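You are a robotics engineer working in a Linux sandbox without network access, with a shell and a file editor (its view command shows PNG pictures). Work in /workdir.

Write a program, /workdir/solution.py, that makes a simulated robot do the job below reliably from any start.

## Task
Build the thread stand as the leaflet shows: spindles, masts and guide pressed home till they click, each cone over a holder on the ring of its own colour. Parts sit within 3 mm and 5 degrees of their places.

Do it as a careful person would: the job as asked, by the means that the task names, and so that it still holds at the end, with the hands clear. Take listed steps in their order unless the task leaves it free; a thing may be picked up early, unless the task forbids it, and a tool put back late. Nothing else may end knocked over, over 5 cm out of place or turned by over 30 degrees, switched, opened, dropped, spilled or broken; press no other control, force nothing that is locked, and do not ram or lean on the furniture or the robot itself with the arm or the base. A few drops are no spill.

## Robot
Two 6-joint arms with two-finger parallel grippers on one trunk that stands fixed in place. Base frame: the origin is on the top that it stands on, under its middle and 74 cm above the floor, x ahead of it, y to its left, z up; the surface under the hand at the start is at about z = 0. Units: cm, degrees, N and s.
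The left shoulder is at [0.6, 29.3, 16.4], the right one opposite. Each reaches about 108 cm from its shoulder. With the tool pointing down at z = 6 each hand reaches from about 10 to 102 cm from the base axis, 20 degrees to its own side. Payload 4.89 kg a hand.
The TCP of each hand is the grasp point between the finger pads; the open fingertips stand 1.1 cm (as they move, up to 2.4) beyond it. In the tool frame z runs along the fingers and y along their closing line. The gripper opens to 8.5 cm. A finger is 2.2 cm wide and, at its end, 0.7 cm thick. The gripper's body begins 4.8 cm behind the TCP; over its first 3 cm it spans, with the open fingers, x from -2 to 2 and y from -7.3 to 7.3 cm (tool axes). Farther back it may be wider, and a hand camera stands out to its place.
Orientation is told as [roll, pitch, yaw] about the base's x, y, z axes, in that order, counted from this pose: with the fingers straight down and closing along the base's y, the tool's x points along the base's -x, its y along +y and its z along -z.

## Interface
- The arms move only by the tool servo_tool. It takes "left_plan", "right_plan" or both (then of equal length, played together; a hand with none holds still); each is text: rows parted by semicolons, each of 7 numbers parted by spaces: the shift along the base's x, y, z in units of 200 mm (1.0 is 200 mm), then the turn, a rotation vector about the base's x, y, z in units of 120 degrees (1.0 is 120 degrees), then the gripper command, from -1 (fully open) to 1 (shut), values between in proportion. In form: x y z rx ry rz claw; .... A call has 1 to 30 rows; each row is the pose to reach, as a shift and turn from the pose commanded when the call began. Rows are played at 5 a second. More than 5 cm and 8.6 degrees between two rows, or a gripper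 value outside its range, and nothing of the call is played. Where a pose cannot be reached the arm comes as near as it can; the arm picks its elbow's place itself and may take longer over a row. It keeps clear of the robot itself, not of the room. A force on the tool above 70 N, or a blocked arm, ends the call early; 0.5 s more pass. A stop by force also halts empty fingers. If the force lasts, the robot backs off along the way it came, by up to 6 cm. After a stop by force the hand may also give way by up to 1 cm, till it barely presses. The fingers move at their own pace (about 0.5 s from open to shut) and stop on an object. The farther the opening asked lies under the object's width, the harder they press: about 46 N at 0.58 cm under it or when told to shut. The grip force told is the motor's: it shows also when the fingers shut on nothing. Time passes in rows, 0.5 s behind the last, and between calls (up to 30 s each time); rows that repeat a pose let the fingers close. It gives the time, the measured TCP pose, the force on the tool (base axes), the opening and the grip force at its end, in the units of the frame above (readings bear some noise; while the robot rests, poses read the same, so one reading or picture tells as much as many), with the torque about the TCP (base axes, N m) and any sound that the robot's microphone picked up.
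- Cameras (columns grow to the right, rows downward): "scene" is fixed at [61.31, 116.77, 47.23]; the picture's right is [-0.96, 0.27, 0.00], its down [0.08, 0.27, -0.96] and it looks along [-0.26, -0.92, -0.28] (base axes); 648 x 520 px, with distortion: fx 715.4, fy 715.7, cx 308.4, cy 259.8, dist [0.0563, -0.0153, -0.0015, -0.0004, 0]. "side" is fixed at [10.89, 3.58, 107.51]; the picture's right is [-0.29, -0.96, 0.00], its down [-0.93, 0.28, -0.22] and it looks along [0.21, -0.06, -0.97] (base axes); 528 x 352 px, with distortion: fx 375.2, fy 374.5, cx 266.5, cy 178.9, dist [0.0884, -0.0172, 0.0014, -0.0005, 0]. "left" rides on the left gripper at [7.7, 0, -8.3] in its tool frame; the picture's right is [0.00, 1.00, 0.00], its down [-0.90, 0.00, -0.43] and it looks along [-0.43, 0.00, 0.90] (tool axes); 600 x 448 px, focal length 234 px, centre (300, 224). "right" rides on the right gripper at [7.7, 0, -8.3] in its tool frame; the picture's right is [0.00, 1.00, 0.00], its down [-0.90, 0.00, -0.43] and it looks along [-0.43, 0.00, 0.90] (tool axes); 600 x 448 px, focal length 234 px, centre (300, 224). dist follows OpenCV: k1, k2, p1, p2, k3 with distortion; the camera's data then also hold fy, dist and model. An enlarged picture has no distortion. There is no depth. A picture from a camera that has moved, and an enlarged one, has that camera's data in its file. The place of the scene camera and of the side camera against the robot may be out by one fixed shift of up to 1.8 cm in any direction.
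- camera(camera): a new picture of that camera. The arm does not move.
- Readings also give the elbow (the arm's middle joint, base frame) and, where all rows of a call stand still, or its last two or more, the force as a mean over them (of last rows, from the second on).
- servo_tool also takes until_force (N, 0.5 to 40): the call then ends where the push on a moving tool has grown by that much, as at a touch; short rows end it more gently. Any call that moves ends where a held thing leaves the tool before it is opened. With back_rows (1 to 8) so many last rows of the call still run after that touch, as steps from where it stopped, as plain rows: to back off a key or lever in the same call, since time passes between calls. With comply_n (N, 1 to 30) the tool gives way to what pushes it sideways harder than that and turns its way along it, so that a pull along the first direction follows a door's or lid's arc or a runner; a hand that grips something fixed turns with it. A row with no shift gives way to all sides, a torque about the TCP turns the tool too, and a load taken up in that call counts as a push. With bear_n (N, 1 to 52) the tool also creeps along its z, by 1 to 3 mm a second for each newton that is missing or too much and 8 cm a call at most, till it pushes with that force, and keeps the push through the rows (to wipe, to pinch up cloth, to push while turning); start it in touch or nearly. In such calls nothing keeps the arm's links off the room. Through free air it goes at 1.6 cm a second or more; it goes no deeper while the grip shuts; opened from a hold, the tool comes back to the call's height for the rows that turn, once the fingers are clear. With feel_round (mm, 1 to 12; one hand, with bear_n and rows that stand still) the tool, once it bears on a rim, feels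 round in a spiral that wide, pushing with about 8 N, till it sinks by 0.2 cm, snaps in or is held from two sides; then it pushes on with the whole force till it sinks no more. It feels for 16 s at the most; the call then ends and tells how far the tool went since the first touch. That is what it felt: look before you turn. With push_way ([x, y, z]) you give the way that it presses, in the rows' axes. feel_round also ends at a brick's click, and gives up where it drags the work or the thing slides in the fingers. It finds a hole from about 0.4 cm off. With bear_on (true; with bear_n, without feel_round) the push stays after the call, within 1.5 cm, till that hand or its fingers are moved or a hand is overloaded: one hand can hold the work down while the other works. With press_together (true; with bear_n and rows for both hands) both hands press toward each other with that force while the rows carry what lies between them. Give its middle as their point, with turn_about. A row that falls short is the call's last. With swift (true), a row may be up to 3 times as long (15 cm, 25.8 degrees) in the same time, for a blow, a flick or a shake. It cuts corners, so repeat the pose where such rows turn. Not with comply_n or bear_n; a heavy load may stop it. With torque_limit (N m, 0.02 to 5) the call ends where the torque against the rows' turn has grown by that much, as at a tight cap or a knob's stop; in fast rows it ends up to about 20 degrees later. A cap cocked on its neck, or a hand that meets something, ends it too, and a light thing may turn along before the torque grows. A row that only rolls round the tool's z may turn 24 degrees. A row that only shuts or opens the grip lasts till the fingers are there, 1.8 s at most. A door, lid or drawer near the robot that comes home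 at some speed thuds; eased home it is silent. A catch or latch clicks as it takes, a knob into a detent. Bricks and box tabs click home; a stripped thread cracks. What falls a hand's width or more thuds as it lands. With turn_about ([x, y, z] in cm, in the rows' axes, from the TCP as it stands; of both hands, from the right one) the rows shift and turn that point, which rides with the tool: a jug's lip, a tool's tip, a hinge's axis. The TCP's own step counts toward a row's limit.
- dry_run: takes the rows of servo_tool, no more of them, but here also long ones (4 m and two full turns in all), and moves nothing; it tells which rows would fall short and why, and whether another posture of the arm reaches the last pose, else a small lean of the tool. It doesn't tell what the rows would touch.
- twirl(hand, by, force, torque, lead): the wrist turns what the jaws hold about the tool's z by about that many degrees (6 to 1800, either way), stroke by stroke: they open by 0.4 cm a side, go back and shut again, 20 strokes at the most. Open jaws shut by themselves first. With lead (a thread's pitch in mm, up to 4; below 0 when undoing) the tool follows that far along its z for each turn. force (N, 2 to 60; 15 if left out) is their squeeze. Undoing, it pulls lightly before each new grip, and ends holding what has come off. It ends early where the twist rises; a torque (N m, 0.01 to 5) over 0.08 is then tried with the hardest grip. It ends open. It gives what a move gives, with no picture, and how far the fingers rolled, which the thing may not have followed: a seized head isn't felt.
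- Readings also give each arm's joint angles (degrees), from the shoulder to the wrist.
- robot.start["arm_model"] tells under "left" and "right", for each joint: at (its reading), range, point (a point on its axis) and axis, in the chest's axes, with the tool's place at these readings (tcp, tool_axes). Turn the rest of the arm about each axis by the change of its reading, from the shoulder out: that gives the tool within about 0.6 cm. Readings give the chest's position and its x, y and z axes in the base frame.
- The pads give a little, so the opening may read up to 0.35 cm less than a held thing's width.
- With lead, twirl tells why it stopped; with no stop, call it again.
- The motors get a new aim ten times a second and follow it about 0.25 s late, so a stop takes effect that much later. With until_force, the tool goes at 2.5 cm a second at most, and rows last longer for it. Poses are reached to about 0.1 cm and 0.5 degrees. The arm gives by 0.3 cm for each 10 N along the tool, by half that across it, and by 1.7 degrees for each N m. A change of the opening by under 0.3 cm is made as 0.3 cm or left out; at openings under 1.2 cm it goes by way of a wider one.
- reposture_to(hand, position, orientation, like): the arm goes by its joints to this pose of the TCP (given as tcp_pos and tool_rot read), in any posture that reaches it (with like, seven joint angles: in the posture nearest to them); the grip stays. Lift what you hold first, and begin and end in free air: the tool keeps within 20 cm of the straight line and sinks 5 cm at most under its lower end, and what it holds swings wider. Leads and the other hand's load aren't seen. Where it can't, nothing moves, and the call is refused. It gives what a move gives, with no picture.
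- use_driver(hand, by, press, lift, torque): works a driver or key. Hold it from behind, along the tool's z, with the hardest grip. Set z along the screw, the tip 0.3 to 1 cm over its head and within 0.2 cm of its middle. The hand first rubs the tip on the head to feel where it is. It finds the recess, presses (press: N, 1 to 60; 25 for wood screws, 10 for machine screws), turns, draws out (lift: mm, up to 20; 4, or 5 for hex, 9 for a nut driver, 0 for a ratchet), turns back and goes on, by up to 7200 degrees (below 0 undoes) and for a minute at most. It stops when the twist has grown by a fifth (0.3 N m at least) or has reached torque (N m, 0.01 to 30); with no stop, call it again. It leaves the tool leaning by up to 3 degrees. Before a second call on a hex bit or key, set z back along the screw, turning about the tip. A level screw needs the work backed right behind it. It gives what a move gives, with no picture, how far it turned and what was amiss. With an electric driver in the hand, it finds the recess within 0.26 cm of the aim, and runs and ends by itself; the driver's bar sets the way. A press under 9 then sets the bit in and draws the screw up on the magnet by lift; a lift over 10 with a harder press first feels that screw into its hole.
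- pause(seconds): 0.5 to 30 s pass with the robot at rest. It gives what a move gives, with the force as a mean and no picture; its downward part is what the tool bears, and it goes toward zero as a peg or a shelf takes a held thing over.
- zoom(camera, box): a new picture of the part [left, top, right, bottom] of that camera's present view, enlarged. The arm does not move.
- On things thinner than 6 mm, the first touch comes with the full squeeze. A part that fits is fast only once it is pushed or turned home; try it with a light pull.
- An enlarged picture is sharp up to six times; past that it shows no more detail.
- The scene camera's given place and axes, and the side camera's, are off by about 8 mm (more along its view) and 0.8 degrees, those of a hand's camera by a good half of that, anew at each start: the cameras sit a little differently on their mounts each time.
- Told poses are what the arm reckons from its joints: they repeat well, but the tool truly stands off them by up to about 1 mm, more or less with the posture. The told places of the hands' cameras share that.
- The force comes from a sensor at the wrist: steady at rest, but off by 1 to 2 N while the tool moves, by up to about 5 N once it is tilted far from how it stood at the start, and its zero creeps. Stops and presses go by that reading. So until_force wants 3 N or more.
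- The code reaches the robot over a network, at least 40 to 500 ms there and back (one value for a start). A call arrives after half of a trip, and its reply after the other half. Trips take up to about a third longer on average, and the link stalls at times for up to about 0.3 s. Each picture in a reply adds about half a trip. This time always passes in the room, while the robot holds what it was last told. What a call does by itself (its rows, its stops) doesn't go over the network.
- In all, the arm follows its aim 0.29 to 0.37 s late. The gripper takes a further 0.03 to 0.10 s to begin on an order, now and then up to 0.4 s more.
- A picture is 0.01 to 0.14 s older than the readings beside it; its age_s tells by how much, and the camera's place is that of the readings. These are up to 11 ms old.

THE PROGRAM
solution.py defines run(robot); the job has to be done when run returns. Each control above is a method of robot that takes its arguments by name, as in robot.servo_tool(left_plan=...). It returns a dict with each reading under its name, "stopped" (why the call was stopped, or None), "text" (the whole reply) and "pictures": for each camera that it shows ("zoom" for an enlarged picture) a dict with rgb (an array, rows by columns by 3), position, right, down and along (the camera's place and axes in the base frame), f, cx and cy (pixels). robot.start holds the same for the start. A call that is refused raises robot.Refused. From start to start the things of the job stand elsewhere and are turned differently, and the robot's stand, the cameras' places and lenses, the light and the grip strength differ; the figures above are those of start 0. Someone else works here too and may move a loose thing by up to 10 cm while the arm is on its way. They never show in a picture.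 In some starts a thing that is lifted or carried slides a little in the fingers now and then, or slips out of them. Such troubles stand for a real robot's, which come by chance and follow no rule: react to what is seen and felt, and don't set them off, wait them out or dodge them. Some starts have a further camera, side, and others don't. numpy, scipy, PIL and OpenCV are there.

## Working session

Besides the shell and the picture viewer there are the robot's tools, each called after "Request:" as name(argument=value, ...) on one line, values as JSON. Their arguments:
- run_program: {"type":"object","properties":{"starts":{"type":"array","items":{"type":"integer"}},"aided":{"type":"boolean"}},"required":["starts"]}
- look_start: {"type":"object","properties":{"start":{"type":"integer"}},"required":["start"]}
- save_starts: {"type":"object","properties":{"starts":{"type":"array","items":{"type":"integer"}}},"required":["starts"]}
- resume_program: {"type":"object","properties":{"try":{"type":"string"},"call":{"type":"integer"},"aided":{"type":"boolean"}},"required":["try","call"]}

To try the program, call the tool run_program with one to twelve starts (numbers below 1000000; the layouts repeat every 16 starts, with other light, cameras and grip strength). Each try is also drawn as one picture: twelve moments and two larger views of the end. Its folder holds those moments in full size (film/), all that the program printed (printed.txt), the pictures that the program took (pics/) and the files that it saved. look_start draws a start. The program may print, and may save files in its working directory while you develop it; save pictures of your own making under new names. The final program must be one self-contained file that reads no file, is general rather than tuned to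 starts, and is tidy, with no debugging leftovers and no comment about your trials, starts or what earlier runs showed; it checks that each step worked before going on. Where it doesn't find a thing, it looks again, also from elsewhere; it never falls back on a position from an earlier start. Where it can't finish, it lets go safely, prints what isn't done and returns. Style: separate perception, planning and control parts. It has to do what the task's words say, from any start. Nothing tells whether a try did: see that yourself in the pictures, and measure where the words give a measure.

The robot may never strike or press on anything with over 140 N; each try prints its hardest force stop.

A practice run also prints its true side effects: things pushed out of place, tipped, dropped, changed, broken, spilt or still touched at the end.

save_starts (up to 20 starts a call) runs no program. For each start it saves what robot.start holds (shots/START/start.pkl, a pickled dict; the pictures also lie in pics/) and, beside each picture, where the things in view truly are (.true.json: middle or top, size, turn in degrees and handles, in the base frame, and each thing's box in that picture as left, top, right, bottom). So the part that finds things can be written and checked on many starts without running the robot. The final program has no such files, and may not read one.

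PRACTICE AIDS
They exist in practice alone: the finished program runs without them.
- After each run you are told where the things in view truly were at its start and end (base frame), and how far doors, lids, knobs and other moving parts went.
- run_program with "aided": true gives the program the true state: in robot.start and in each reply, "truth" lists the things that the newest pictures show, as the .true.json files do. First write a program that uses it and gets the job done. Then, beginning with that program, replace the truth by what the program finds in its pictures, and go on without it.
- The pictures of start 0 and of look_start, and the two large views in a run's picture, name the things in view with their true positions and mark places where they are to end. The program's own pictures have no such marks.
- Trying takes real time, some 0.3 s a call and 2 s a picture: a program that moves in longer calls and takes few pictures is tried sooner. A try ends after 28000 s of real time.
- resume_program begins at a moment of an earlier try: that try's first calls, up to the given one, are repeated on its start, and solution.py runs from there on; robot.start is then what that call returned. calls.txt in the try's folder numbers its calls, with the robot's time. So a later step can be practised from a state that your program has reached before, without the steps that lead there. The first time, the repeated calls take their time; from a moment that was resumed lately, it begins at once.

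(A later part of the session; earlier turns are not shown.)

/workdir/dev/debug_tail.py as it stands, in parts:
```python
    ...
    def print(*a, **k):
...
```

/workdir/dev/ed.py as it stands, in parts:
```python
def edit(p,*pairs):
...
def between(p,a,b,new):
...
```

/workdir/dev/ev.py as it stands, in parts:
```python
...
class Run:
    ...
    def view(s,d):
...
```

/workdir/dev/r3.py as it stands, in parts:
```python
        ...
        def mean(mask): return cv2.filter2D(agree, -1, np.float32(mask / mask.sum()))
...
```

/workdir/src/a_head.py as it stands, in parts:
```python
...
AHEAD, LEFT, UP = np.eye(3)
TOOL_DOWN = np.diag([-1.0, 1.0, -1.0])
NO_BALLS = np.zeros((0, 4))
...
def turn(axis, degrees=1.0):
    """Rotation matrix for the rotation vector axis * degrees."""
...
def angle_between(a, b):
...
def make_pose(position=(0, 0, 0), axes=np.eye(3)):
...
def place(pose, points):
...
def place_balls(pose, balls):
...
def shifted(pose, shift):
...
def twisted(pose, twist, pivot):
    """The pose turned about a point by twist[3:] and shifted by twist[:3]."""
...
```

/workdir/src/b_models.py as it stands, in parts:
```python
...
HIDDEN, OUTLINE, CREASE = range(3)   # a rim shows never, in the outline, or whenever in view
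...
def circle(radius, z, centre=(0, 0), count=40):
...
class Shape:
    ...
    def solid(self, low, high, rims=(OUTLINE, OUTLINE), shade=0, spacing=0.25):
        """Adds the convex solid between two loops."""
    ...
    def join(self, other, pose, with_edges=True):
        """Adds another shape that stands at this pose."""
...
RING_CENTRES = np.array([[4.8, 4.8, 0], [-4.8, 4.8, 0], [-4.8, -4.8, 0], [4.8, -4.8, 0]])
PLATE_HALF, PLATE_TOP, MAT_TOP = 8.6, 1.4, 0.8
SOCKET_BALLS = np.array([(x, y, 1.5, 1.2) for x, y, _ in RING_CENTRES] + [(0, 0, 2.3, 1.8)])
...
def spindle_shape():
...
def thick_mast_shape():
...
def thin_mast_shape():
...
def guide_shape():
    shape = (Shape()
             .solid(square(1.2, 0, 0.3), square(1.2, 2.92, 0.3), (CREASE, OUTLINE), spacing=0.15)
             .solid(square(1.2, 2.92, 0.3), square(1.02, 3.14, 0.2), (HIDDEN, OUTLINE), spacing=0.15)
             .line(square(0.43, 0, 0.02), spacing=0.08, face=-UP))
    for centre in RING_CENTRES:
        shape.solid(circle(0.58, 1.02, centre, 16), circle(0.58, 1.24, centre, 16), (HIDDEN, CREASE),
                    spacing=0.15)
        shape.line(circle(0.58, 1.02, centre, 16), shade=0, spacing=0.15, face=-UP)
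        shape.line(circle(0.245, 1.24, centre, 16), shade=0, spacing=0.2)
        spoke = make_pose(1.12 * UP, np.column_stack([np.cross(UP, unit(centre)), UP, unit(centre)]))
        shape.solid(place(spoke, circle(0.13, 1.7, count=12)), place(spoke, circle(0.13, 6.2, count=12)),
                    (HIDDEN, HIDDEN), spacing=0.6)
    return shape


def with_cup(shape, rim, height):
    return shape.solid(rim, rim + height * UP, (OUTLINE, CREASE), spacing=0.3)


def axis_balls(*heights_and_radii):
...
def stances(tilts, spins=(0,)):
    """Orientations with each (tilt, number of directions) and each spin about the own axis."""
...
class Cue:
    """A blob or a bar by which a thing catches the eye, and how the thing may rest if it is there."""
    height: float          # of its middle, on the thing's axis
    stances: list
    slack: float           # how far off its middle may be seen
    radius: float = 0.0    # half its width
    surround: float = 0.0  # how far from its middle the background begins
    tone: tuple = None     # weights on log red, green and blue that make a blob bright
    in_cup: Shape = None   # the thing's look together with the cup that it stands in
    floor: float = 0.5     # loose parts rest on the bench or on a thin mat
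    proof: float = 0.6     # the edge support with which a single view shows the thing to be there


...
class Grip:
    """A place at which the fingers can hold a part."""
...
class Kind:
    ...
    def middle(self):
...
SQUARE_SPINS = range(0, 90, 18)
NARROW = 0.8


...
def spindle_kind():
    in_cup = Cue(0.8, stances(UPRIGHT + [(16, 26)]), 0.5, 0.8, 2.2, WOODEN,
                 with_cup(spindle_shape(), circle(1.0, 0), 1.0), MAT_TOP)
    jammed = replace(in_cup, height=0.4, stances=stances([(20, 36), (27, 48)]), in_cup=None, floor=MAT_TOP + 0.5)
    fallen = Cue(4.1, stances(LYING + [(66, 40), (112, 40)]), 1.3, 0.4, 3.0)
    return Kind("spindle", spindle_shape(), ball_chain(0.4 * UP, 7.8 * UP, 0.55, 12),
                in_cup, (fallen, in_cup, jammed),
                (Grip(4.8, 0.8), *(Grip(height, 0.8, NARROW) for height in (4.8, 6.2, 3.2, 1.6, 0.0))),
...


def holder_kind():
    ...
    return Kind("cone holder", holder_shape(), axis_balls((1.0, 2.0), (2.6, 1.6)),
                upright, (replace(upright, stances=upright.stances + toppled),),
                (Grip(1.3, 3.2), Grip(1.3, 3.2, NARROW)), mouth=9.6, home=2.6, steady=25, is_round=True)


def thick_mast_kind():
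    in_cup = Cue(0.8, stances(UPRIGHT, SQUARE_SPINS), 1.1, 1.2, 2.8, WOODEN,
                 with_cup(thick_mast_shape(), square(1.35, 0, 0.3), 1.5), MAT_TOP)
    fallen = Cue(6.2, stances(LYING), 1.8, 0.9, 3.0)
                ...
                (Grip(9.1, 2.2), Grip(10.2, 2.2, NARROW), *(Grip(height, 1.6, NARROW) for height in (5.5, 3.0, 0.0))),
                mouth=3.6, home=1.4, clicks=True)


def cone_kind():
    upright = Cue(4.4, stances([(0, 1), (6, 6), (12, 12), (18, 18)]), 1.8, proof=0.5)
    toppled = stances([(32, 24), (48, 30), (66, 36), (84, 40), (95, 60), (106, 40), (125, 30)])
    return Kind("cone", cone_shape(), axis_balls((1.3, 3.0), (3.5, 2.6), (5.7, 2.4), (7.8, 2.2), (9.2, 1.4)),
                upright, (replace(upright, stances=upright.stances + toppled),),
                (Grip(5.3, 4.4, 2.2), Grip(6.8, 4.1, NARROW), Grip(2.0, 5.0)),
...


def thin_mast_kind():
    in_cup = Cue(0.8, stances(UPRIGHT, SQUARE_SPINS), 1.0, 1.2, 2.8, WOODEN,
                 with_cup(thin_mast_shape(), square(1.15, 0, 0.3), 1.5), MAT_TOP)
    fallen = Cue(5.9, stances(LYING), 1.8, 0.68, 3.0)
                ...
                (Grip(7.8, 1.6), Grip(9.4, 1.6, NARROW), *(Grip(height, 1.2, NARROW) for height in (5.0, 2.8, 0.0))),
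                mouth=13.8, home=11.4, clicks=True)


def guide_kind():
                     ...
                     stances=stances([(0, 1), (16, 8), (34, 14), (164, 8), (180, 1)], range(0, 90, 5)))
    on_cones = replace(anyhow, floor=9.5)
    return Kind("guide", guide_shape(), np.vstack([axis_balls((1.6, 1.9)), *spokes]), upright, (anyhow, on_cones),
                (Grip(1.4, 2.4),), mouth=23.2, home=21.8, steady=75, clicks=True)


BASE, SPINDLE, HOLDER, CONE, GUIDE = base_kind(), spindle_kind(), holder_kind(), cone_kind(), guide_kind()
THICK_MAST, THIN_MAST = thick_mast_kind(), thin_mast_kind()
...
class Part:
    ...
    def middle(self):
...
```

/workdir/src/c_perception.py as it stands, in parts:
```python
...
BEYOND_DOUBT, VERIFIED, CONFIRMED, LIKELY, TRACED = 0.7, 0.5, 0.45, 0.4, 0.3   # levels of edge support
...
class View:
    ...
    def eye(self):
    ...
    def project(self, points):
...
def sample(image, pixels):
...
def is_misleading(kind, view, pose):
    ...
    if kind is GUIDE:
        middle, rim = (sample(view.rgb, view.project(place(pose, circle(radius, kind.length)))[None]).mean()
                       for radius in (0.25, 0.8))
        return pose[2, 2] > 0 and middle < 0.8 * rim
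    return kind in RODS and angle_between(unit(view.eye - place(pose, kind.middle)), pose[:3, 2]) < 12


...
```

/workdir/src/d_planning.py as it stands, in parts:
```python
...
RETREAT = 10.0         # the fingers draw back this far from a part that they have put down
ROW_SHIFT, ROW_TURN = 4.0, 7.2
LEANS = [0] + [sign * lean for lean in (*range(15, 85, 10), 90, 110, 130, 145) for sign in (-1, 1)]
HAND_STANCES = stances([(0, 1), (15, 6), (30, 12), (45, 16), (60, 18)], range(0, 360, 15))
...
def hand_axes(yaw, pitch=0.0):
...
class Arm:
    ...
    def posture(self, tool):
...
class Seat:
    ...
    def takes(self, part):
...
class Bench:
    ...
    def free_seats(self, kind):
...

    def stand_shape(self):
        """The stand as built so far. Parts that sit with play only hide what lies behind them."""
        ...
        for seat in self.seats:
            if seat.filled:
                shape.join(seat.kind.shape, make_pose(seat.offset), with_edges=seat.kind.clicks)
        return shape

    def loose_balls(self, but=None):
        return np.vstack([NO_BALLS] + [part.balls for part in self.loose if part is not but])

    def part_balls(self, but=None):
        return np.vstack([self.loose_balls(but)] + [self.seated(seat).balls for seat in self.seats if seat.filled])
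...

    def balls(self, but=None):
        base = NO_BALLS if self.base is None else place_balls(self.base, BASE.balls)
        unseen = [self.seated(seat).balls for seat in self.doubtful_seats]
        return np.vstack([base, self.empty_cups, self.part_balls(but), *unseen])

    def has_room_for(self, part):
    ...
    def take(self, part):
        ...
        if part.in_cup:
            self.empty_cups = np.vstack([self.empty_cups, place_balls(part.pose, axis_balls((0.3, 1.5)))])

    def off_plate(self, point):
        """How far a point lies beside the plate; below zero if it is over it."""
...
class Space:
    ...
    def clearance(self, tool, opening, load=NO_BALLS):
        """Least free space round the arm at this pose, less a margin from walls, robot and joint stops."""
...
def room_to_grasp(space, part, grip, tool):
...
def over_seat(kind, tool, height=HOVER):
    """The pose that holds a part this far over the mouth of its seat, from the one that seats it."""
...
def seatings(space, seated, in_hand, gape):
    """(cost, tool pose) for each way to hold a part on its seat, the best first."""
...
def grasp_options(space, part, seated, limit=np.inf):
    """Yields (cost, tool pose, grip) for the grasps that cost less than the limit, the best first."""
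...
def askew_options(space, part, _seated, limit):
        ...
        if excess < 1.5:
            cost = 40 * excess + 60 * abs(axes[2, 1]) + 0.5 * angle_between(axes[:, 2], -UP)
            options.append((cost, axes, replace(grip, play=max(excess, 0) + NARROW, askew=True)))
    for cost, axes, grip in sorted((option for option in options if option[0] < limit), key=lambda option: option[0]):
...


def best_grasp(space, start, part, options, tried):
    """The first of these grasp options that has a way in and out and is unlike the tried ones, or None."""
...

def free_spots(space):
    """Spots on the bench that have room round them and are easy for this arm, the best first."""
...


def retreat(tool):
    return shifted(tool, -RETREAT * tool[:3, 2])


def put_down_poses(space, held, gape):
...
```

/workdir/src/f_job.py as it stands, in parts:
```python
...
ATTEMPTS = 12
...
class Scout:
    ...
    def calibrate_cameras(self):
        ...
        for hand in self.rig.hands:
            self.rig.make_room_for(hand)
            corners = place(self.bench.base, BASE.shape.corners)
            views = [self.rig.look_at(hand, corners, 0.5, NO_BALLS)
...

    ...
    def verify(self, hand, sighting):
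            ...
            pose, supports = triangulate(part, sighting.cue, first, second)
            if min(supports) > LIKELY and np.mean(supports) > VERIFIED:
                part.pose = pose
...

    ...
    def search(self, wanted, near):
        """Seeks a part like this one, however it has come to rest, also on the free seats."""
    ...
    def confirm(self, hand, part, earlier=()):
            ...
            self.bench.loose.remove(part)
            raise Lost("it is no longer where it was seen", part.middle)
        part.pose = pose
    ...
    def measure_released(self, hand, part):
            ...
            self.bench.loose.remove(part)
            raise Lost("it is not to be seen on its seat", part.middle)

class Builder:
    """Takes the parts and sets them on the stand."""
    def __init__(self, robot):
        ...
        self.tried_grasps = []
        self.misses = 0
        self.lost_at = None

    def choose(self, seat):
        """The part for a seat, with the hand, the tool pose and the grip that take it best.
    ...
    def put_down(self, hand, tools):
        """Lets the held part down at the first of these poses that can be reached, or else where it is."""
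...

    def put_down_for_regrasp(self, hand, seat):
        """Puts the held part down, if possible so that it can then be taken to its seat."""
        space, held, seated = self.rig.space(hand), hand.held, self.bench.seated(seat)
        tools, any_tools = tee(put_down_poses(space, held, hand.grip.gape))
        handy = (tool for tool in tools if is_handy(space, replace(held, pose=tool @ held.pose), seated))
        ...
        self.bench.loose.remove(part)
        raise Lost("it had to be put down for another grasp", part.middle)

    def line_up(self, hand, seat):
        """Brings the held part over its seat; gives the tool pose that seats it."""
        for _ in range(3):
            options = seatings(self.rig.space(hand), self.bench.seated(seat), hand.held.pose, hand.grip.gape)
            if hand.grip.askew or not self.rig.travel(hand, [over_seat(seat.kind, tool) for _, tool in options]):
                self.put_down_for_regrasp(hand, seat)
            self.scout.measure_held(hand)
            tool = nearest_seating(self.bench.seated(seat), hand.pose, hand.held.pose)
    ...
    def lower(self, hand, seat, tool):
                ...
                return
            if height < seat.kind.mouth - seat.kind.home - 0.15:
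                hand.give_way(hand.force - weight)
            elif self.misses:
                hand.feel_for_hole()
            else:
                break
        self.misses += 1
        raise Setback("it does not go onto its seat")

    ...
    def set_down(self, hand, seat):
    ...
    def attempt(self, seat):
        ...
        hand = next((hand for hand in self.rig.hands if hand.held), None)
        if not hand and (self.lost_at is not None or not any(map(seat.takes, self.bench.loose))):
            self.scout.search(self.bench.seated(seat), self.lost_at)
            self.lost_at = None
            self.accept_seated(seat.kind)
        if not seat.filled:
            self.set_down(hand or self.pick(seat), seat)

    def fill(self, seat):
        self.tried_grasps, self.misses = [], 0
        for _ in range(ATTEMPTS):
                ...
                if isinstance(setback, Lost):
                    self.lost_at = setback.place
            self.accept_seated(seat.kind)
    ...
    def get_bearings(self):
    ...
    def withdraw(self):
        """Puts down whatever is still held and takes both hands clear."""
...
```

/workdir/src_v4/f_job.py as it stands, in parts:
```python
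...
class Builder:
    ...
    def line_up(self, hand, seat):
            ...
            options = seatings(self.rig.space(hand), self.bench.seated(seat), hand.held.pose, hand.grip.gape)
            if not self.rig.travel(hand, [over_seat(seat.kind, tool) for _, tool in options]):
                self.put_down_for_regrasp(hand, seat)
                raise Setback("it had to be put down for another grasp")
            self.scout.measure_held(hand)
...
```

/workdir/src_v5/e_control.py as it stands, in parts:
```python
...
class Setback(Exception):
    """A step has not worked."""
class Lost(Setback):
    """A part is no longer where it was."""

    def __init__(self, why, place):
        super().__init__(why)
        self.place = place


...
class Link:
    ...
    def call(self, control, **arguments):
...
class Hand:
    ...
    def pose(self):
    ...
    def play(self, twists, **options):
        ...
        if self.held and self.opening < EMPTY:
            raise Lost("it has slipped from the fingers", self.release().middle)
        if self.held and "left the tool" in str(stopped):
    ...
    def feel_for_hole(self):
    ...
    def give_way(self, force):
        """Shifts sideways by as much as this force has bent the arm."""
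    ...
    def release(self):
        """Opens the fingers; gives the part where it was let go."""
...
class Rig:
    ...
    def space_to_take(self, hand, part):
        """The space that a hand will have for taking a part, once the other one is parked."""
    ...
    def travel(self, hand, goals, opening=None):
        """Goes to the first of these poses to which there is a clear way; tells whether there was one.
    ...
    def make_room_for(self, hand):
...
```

```bash
cd /workdir && python3 - <<'E'
import sys; sys.path.insert(0,'/workdir/dev')
from ed import *
edit('src/c_perception.py',
('''        middle, rim = (sample(view.rgb, view.project(place(pose, circle(radius, kind.length)))[None]).mean()
                       for radius in (0.25, 0.8))
        return pose[2, 2] > 0 and middle < 0.8 * rim
''','''        middle, rim = (np.median(sample(view.rgb, view.project(place(pose, circle(radius, 2 * SPOKE_HEIGHT)))[None]))
                       for radius in (0.25, 0.85))
        return pose[2, 2] > 0 and middle < 0.85 * rim
'''))
edit('src/b_models.py',
("PLATE_HALF, PLATE_TOP, MAT_TOP = 8.6, 1.4, 0.8","PLATE_HALF, PLATE_TOP, MAT_TOP, SPOKE_HEIGHT = 8.6, 1.4, 0.8, 1.12"),
("make_pose(1.12 * UP, np.col","make_pose(SPOKE_HEIGHT * UP, np.col"),
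('''def with_cup(shape, rim, height):
    return shape.solid(rim, rim + height * UP, (OUTLINE, CREASE), spacing=0.3)
''','''class Cup(Shape):
    """A rod together with the wooden cup that it stands in; the balls are those of the cup alone."""

    def __init__(self, rod, rim, height):
        super().__init__()
        self.join(rod, np.eye(4)).solid(rim, rim + height * UP, (OUTLINE, CREASE), spacing=0.3)
        inset = rim[:, 0].max() - 0.6
        self.balls = np.array([(x, y, height - 0.6, 0.9) for x, y in product((-inset, inset), repeat=2)])
'''),
("with_cup(spindle_shape()","Cup(spindle_shape()"),("with_cup(thick_mast_shape()","Cup(thick_mast_shape()"),("with_cup(thin_mast_shape()","Cup(thin_mast_shape()"),
("    in_cup: Shape = None   # the thing's look together with the cup that it stands in\n","    in_cup: Cup = None\n"),
("    in_cup: Shape = None\n","    in_cup: Cup = None\n"),
("mouth=3.6, home=1.4, clicks=True)","mouth=3.6, home=1.4, steady=0, clicks=True)"),
("mouth=13.8, home=11.4, clicks=True)","mouth=13.8, home=11.4, steady=0, clicks=True)"),
("steady=75","steady=55"),
('''    toppled = stances([(32, 24), (48, 30), (66, 36), (84, 40), (95, 60), (106, 40), (125, 30)])
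''','''    toppled = stances([(32, 24), (48, 30), (66, 36), (84, 40), (95, 60), (106, 40), (125, 30)])
    anyhow = replace(upright, stances=upright.stances + toppled)
'''),
('''                upright, (replace(upright, stances=upright.stances + toppled),),
                (Grip(5.3''','''                upright, (anyhow, replace(anyhow, floor=CONE_TOPS)),
                (Grip(5.3'''),
('''    on_cones = replace(anyhow, floor=9.5)
    return Kind("guide", guide_shape(), np.vstack([axis_balls((1.6, 1.9)), *spokes]), upright, (anyhow, on_cones),
''','''    return Kind("guide", guide_shape(), np.vstack([axis_balls((1.6, 1.9)), *spokes]),
                upright, (anyhow, replace(anyhow, floor=CONE_TOPS)),
'''),
("NARROW = 0.8\n","NARROW = 0.8      # the play of a grip in a tight place\nCONE_TOPS = 9.5   # what falls onto the stand may stay lying at this height\n"))
edit('src/d_planning.py',
('''    def balls(self, but=None):
        base = NO_BALLS if self.base is None else place_balls(self.base, BASE.balls)
        unseen = [self.seated(seat).balls for seat in self.doubtful_seats]
        return np.vstack([base, self.empty_cups, self.part_balls(but), *unseen])
''','''    def fixed_balls(self):
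        base = NO_BALLS if self.base is None else place_balls(self.base, BASE.balls)
        cups = [place_balls(part.pose, part.in_cup.balls) for part in self.loose if part.in_cup]
        seated = [self.seated(seat).balls for seat in self.seats if seat.filled or seat in self.doubtful_seats]
        return np.vstack([base, self.empty_cups, *cups, *seated])

    def balls(self, but=None):
        return np.vstack([self.fixed_balls(), self.loose_balls(but)])
'''),
("place_balls(part.pose, axis_balls((0.3, 1.5)))","place_balls(part.pose, part.in_cup.balls)"),
('''def retreat(tool):
    return shifted(tool, -RETREAT * tool[:3, 2])
''','''def retreat(tool):
    """The pose to which the fingers draw back from a part; they dip, so that it slides off if it leans on them."""
    return twisted(tool, np.append(-RETREAT * tool[:3, 2], 35 * np.cross(UP, tool[:3, 2])), tool[:3, 3])
'''),
("""            cost = 40 * excess + 60 * abs(axes[2, 1]) + 0.5 * angle_between(axes[:, 2], -UP)
""","""            cost = 40 * excess + 60 * abs(axes[2, 1]) + 1.6 / grip.width * angle_between(axes[:, 2], -UP)
"""),
('''def free_spots(space):''','''def neighbours_in_the_way(space, bench, part, seated):
    """The loose parts that block the grasp which would be best without them, the worst first."""
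    for _, tool, grip in grasp_options(replace(space, things=bench.fixed_balls()), part, seated):
        room = {other: room_to_grasp(replace(space, things=other.balls), part, grip, tool)
                for other in bench.loose if other is not part}
        return sorted((other for other in room if room[other] < 0.1), key=room.get)
    return []


def free_spots(space):'''))
edit('src/e_control.py',
('''    def __init__(self, why, place):
        super().__init__(why)
        self.place = place
''','''    def __init__(self, why, part):
        super().__init__(why)
        self.part = part
'''),
("self.release().middle)","self.release())"))
edit('src/f_job.py',
("if min(supports) > LIKELY and np.mean(supports) > VERIFIED:","if min(supports) > TRACED and np.mean(supports) > LIKELY:"),
('where it was seen", part.middle)','where it was seen", part)'),
('on its seat", part.middle)','on its seat", part)'),
('''raise Lost("it had to be put down for another grasp", part.middle)''','''raise Lost(f"a {part.kind.name} had to be put down elsewhere", part)'''),
('''        self.misses = 0
        self.lost_at = None
''','''        self.missed_seatings = []
        self.lost = None
'''),
('''            options = seatings(self.rig.space(hand), self.bench.seated(seat), hand.held.pose, hand.grip.gape)
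''','''            options = seatings(self.rig.space(hand), self.bench.seated(seat), hand.held.pose, hand.grip.gape)
            options.sort(key=lambda option: sum(abs(option[1][:3, 1] @ missed[:3, 1]) > 0.5
                                                for missed in self.missed_seatings))
'''),
('''        """Brings the held part over its seat; gives the tool pose that seats it."""''',
'''        """Brings the held part over its seat; gives the tool pose that seats it.

        After a miss the hand is turned another way, so that the other camera sees the part from a new side.
        """'''),
('''            if height < seat.kind.mouth - seat.kind.home - 0.15:
                hand.give_way(hand.force - weight)
            elif self.misses:
                hand.feel_for_hole()
            else:
                break
        self.misses += 1
''','''            depth = seat.kind.mouth - seat.kind.home - height
            if depth < 0.8 and self.missed_seatings:
                hand.feel_for_hole()
            elif depth > 0.15:
                hand.give_way(hand.force - weight)
            else:
                break
        self.missed_seatings.append(tool)
'''),
('''        if not hand and (self.lost_at is not None or not any(map(seat.takes, self.bench.loose))):
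            self.scout.search(self.bench.seated(seat), self.lost_at)
            self.lost_at = None
''','''        if not hand and (self.lost or not any(map(seat.takes, self.bench.loose))):
            self.scout.search(self.lost or self.bench.seated(seat), self.lost and self.lost.middle)
            self.lost = None
'''),
("hand or self.pick(seat), seat)","hand or self.fetch(seat), seat)"),
("self.tried_grasps, self.misses = [], 0","self.tried_grasps, self.missed_seatings = [], []"),
("self.lost_at = setback.place","self.lost = setback.part"))
between('src/f_job.py','    def choose(self, seat):','        self.rig.make_room_for(hand)\n        self.tried_grasps.append','''    def choose(self, parts, options):
        """The part that is easiest to take, with the hand, the tool pose and the grip for it; or None."""
        limit, best = np.inf, None
        for part, seat in parts:
            for hand in sorted(self.rig.hands, key=lambda hand: -hand.arm.side * part.middle[1]):
                space = self.rig.space_to_take(hand, part)
                option = best_grasp(space, hand.pose, part, options(space, part, self.bench.seated(seat), limit),
                                    self.tried_grasps)
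                if option:
                    limit, best = option[0], (part, hand, *option[1:])
        return best

    def clear_way_to(self, parts):
        """Sets a loose part aside that keeps the hands from these ones, if there is such a part."""
        for (part, seat), hand in product(parts, self.rig.hands):
            space = self.rig.space_to_take(hand, part)
            for neighbour in neighbours_in_the_way(space, self.bench, part, self.bench.seated(seat)):
                its_seat = self.bench.free_seats(neighbour.kind)[0]
                choice = self.choose([(neighbour, its_seat)], grasp_options)
                if choice:
                    self.put_down_for_regrasp(self.pick(*choice), its_seat)

    def fetch(self, seat):
        """Picks up a part for a seat and gives the hand. What lies on the plate is in the way, and is taken first."""
        parts = [(part, seat) for part in self.bench.loose if seat.takes(part)]
        on_plate = [(part, seat) for part, _ in parts if self.bench.off_plate(part.middle) < 0]
        for group in (on_plate, parts):
            choice = self.choose(group, grasp_options) or self.clear_way_to(group) or self.choose(group, askew_options)
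            if choice:
                return self.pick(*choice)
        self.tried_grasps = []
        raise Setback("neither hand can get at it" if parts else "it has not been found")

    def pick(self, part, hand, tool, grip):
''')
E
cat dev/ed.py; sed -n '/def choose/,/def let_go/p' src/f_job.py
```

```text
def edit(p,*pairs):
    p='/workdir/'+p; s=open(p).read()
    for a,b in pairs:
        assert s.count(a)==1,(p,a,s.count(a))
        s=s.replace(a,b)
    open(p,'w').write(s)
def between(p,a,b,new):
    p='/workdir/'+p; s=open(p).read(); i=s.index(a); j=s.index(b,i) if b else len(s)
    open(p,'w').write(s[:i]+new+s[j:])
    def choose(self, parts, options):
        """The part that is easiest to take, with the hand, the tool pose and the grip for it; or None."""
        limit, best = np.inf, None
        for part, seat in parts:
            for hand in sorted(self.rig.hands, key=lambda hand: -hand.arm.side * part.middle[1]):
                space = self.rig.space_to_take(hand, part)
                option = best_grasp(space, hand.pose, part, options(space, part, self.bench.seated(seat), limit),
                                    self.tried_grasps)
                if option:
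                    limit, best = option[0], (part, hand, *option[1:])
        return best

    def clear_way_to(self, parts):
        """Sets a loose part aside that keeps the hands from these ones, if there is such a part."""
        for (part, seat), hand in product(parts, self.rig.hands):
            space = self.rig.space_to_take(hand, part)
            for neighbour in neighbours_in_the_way(space, self.bench, part, self.bench.seated(seat)):
                its_seat = self.bench.free_seats(neighbour.kind)[0]
                choice = self.choose([(neighbour, its_seat)], grasp_options)
                if choice:
                    self.put_down_for_regrasp(self.pick(*choice), its_seat)

    def fetch(self, seat):
        """Picks up a part for a seat and gives the hand. What lies on the plate is in the way, and is taken first."""
        parts = [(part, seat) for part in self.bench.loose if seat.takes(part)]
        on_plate = [(part, seat) for part, _ in parts if self.bench.off_plate(part.middle) < 0]
        for group in (on_plate, parts):
            choice = self.choose(group, grasp_options) or self.clear_way_to(group) or self.choose(group, askew_options)
            if choice:
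                return self.pick(*choice)
        self.tried_grasps = []
        raise Setback("neither hand can get at it" if parts else "it has not been found")

    def pick(self, part, hand, tool, grip):
        self.rig.make_room_for(hand)
        self.tried_grasps.append(tool)
        if not self.rig.travel(hand, [stand_off(part, tool)], grip.gape):
            raise Setback("the way to it is blocked")
        first = self.scout.confirm(hand, part)
        tool = self.tried_grasps[-1] = nearest_grasp(part, grip, tool)
        hand.go_straight(shifted(stand_off(part, tool), -1.2 * UP))
        if hand.feel_toward(shifted(tool, -0.6 * part.lies * UP), 6) or part.lies:
            if hand.pose[2, 3] > tool[2, 3] + 1.0:
                raise Setback("the fingers met something on the way down")
            hand.go_straight(shifted(hand.pose, (0.08 + fingertip(grip.width) - fingertip(grip.gape)) * UP))
        self.scout.confirm(hand, part, [first])
        if not is_near(tool, nearest_grasp(part, grip, tool), 0.7, 8.0):
            self.tried_grasps.pop()
            raise Setback("it lies otherwise than it seemed from above")
        hand.close_on(part, grip)
        self.bench.take(part)
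        self.rig.link.clicked = False
        if hand.feel_toward(shifted(hand.pose, LIFT * UP), 25, 0.5):
            self.let_go(hand)
            raise Setback("it is caught on something")
        return hand

    def let_go(self, hand):
```

```bash
cd /workdir && python3 - <<'E'
import sys; sys.path.insert(0,'/workdir/dev')
from ed import *
between('src/f_job.py','    def choose(self, parts, options):','    def pick(self, part','''    def choose(self, parts, options):
        """The one of these parts that is easiest to take, with the hand, the tool pose and the grip for it."""
        limit, best = np.inf, None
        for part in parts:
            for hand in sorted(self.rig.hands, key=lambda hand: -hand.arm.side * part.middle[1]):
                space = self.rig.space_to_take(hand, part)
                option = best_grasp(space, hand.pose, part, options(space, part, self.bench.goal(part), limit),
                                    self.tried_grasps)
                if option:
                    limit, best = option[0], (part, hand, *option[1:])
        return best

    def in_the_way_to(self, parts):
        for part, hand in product(parts, self.rig.hands):
            yield from blocking_parts(self.rig.space_to_take(hand, part), self.bench, part)

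    def fetch(self, seat):
        """Picks up a part for a seat, or else one that keeps the hands from it; gives the hand.

        What lies on the plate is taken first.
        """
        parts = [part for part in self.bench.loose if seat.takes(part)]
        on_plate = [part for part in parts if self.bench.off_plate(part.middle) < 0]
        for group in (on_plate, parts):
            choice = (self.choose(group, grasp_options) or self.choose(self.in_the_way_to(group), grasp_options)
                      or self.choose(group, askew_options))
            if choice:
                return self.pick(*choice)
        self.tried_grasps = []
        raise Setback("neither hand can get at it" if parts else "it has not been found")

''')
edit('src/f_job.py',
('''    def put_down_for_regrasp(self, hand, seat):
        """Puts the held part down, if possible so that it can then be taken to its seat."""
        space, held, seated = self.rig.space(hand), hand.held, self.bench.seated(seat)
''','''    def set_aside(self, hand):
        """Puts the held part down, if possible so that it can then be taken to its seat."""
        space, held, seated = self.rig.space(hand), hand.held, self.bench.goal(hand.held)
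'''),
('had to be put down elsewhere"','had to be set aside"'),
('''            if hand.grip.askew or not self.rig.travel(hand, [over_seat(seat.kind, tool) for _, tool in options]):
                self.put_down_for_regrasp(hand, seat)
''','''            if not self.rig.travel(hand, [over_seat(seat.kind, tool) for _, tool in options]):
                self.set_aside(hand)
'''),
('''        if not seat.filled:
            self.set_down(hand or self.fetch(seat), seat)
''','''        if seat.filled:
            return
        hand = hand or self.fetch(seat)
        if seat.takes(hand.held) and not hand.grip.askew:
            self.set_down(hand, seat)
        else:
            self.set_aside(hand)
'''))
between('src/d_planning.py','def neighbours_in_the_way','def free_spots','''def blocking_parts(space, bench, part):
    """The loose parts that block the grasp which would be the best without them."""
    for _, tool, grip in grasp_options(replace(space, things=bench.fixed_balls()), part, bench.goal(part)):
        return [other for other in bench.loose
                if other is not part and room_to_grasp(replace(space, things=other.balls), part, grip, tool) < 0.05]
    return []


''')
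edit('src/d_planning.py',('''    def stand_shape(self):''','''    def goal(self, part):
        """The part as it will sit on the next seat that takes it."""
        return self.seated(next(seat for seat in self.free_seats(part.kind) if seat.takes(part)))

    def stand_shape(self):'''))
edit('dev/tail_drop.py',("self.release().middle","self.release()"),("self.lost_at = None","self.lost = None"))
E
grep -n "lost_at\|misses" src/*.py
```

```text
src/f_job.py:96:        misses = Counter()
src/f_job.py:101:            if misses[at_plate] > 2 or at_plate and (cue.in_cup or not also_on_plate):
src/f_job.py:110:                misses[at_plate] += 1
```

```bash
cd /workdir && python3 - <<'E'
import sys; sys.path.insert(0,'/workdir/dev')
from ed import *
edit('src/d_planning.py',("self.seated(next(seat for seat in self.free_seats(part.kind) if seat.takes(part)))","self.seated(min((seat for seat in self.seats if seat.takes(part)), key=lambda seat: seat.filled))"))
E
cat > dev/tail_stage.py <<'E'


# ---------------- staged mishaps, for practice ----------------
_QUIET = True; ATTEMPTS = 8
def _truth(self, name): return [(t['centre'], t['tilt']) for t in self.rig.link.call('camera', camera='scene')['truth'] if name in t['name']]
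def _flip(self, seat):
    global LEANS
    keep = LEANS; LEANS = [-55, -65]
    try:
        print('== flipping'); hand = self.fetch(seat); held = hand.held; space = self.rig.space(hand)
        up = np.degrees(np.arctan2(held.pose[0, 2], -held.pose[2, 2])); tools = []
        for spot, roll in product(free_spots(space), sorted(range(-160, 161, 40), key=abs)):
            axes = hand_axes(space.arm.posture(make_pose(spot, TOOL_DOWN))[0] + roll, -np.sign(up) * 72)
            tool = make_pose([*(spot - axes @ held.middle)[:2], -(held.corners @ axes[2]).min()], axes)
            if space.clearance(tool, 4.4, held.balls) > 0 and space.clearance(retreat(tool), 4.4) > 0: tools.append(tool)
        part = self.put_down(hand, tools); self.bench.loose.remove(part); self.lost = part
        print('FLIPPED', _truth(self, 'guide'))
    except Setback as e: print('flip failed', e)
    LEANS = keep
def _plant(self, seat):
    rng = np.random.default_rng(int(abs(self.rig.link.robot.start['pictures']['scene']['f']) * 1000))
    try:
        hand = self.fetch(seat); masts = [p.middle for p in self.bench.loose if p.kind in (THICK_MAST, THIN_MAST)]
        spot = np.mean(masts, 0) * (1, 1, 0) + (rng.uniform(-2.5, 0), rng.uniform(-2, 2), 14)
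        axes = turn((rng.uniform(-5, 5), rng.uniform(0, 4), 0)) @ hand.pose[:3, :3]
        self.rig.travel(hand, [make_pose(spot, axes)]); self.lost = hand.release(); self.rig.link.call('pause', seconds=2)
        print('PLANTED', [t for t in _truth(self, 'spindle') if t[1] > 5], np.round(masts, 0)[:, :2].tolist())
    except Setback as e: print('plant failed', e)
def _build(self):
    self.get_bearings(); b = self.bench
    for seat in list(b.seats):
        if seat.kind in (HOLDER, CONE): continue
        self.tried_grasps = []
        if seat is b.seats[3]: _plant(self, seat)
        if seat.kind is GUIDE: _flip(self, seat)
        try: self.fill(seat)
        except Stuck as e:
            print('FAILED', seat, e); self.withdraw(); self.lost = None; self.scout.vain_searches = 0
            if seat.kind is not SPINDLE: return
Builder.build = _build
E
dev/mk.sh debug_tail.py tail_stage.py; cd dev; python3 t8.py | cut -c1-150 | head -12; python3 t3.py 0 5
```

```text
2224 solution.py
0 [ 9.2 20.8  1.6] 196.03960394618474 0 Grip(height=1.4, width=2.4, play=2.0, askew=False) [-55.5  32.8   4.2  33.9   9.4 -13.7] 0.12871479988098145
    Counter({90: 90})
1 [17.8 27.1  1.6] 195.86883866642967 0 Grip(height=1.4, width=2.4, play=2.0, askew=False) [-11.9  28.7   4.2  34.9   2.8  -4. ] 0.13561701774597168
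    Counter({90: 79})
2 [11.9 26.5  1.6] 203.52575486341198 0 Grip(height=1.4, width=2.4, play=2.0, askew=False) [-66.3  23.1   4.2  17.8  30.6 122.2] 0.13187456130981445
    Counter({90: 85})
3 [23.5 39.7  2.4] 197.24139465240876 0 Grip(height=1.4, width=2.4, play=2.0, askew=False) [ 12.3  28.7   5.   30.8  17.5 -26.8] 0.14083123207092285
    Counter({90: 76})
4 [24.7 18.3  1.6] 195.6472686975237 0 Grip(height=1.4, width=2.4, play=2.0, askew=False) [-25.5  41.2   4.2  35.    0.3  -0.4] 0.13546323776245117
    Counter({90: 89})
5 [21.  34.8  2.4] 197.04311807418873 0 Grip(height=1.4, width=2.4, play=2.0, askew=False) [ -0.3  27.7   5.   32.2  14.6 -21.9] 0.14110851287841797
    Counter({90: 78})
0 Grip(height=1.3, width=3.2, play=2.0, askew=False)  cone holder [ 18.8 -41.6   2.2] side -1 cost 77 [ -25.7   24.5    3.8   35.2  -18.1 -157.5]
0 time 5; 5 time 3; 
```

```bash
cd /workdir && sed -i 's/90, 110, 130, 145)/90, 110, 120, 130, 145)/' src/d_planning.py && cd dev && python3 t8.py | cut -c1-150; cd ..; dev/mk.sh debug_tail.py tail_stage.py
```

```text
0 [ 9.2 20.8  1.6] 196.03960394618474 0 Grip(height=1.4, width=2.4, play=2.0, askew=False) [-55.5  32.8   4.2  33.9   9.4 -13.7] 0.16115093231201172
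    Counter({90: 90})
1 [17.8 27.1  1.6] 195.86883866642967 0 Grip(height=1.4, width=2.4, play=2.0, askew=False) [-11.9  28.7   4.2  34.9   2.8  -4. ] 0.15087580680847168
    Counter({90: 79})
2 [11.9 26.5  1.6] 203.52575486341198 0 Grip(height=1.4, width=2.4, play=2.0, askew=False) [-66.3  23.1   4.2  17.8  30.6 122.2] 0.14737319946289062
    Counter({90: 85})
3 [23.5 39.7  2.4] 197.24139465240876 0 Grip(height=1.4, width=2.4, play=2.0, askew=False) [ 12.3  28.7   5.   30.8  17.5 -26.8] 0.15901732444763184
    Counter({90: 76})
4 [24.7 18.3  1.6] 195.6472686975237 0 Grip(height=1.4, width=2.4, play=2.0, askew=False) [-25.5  41.2   4.2  35.    0.3  -0.4] 0.15386438369750977
    Counter({90: 89})
5 [21.  34.8  2.4] 197.04311807418873 0 Grip(height=1.4, width=2.4, play=2.0, askew=False) [ -0.3  27.7   5.   32.2  14.6 -21.9] 0.1596219539642334
    Counter({90: 78})
6 [25.2 26.   2.2] 196.62984214487653 0 Grip(height=1.4, width=2.4, play=2.0, askew=False) [-24.8  36.5   4.8  31.4  16.3 -24.6] 0.1418595314025879
    Counter({90: 89})
7 [25.4 25.2  2.4] 196.39294349229436 0 Grip(height=1.4, width=2.4, play=2.0, askew=False) [-23.   37.4   5.   32.8  13.  -19.2] 0.1508159637451172
    Counter({90: 71})
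8 [28.3 32.8  2.4] 196.16264995555446 0 Grip(height=1.4, width=2.4, play=2.0, askew=False) [22.6 30.8  5.  34.1 -8.5 12.3] 0.1612555980682373
    Counter({90: 83})
9 [24.7 31.1  2.4] 195.75860132687234 0 Grip(height=1.4, width=2.4, play=2.0, askew=False) [12.4 30.   5.  34.9 -3.   4.3] 0.14458823204040527
    Counter({90: 80})
10 [18.9 26.8  2.2] 196.2522180580708 0 Grip(height=1.4, width=2.4, play=2.0, askew=False) [-22.3  31.2   4.8  33.7   9.9 -14.5] 0.13940644264221191
    Counter({90: 79})
11 [23.3 25.1  1.6] 196.55501762943317 0 Grip(height=1.4, width=2.4, play=2.0, askew=False) [  4.4  29.2   4.2  33.4 -11.1  16.3] 0.14835143089294434
    Counter({90: 100})
2224 solution.py
```

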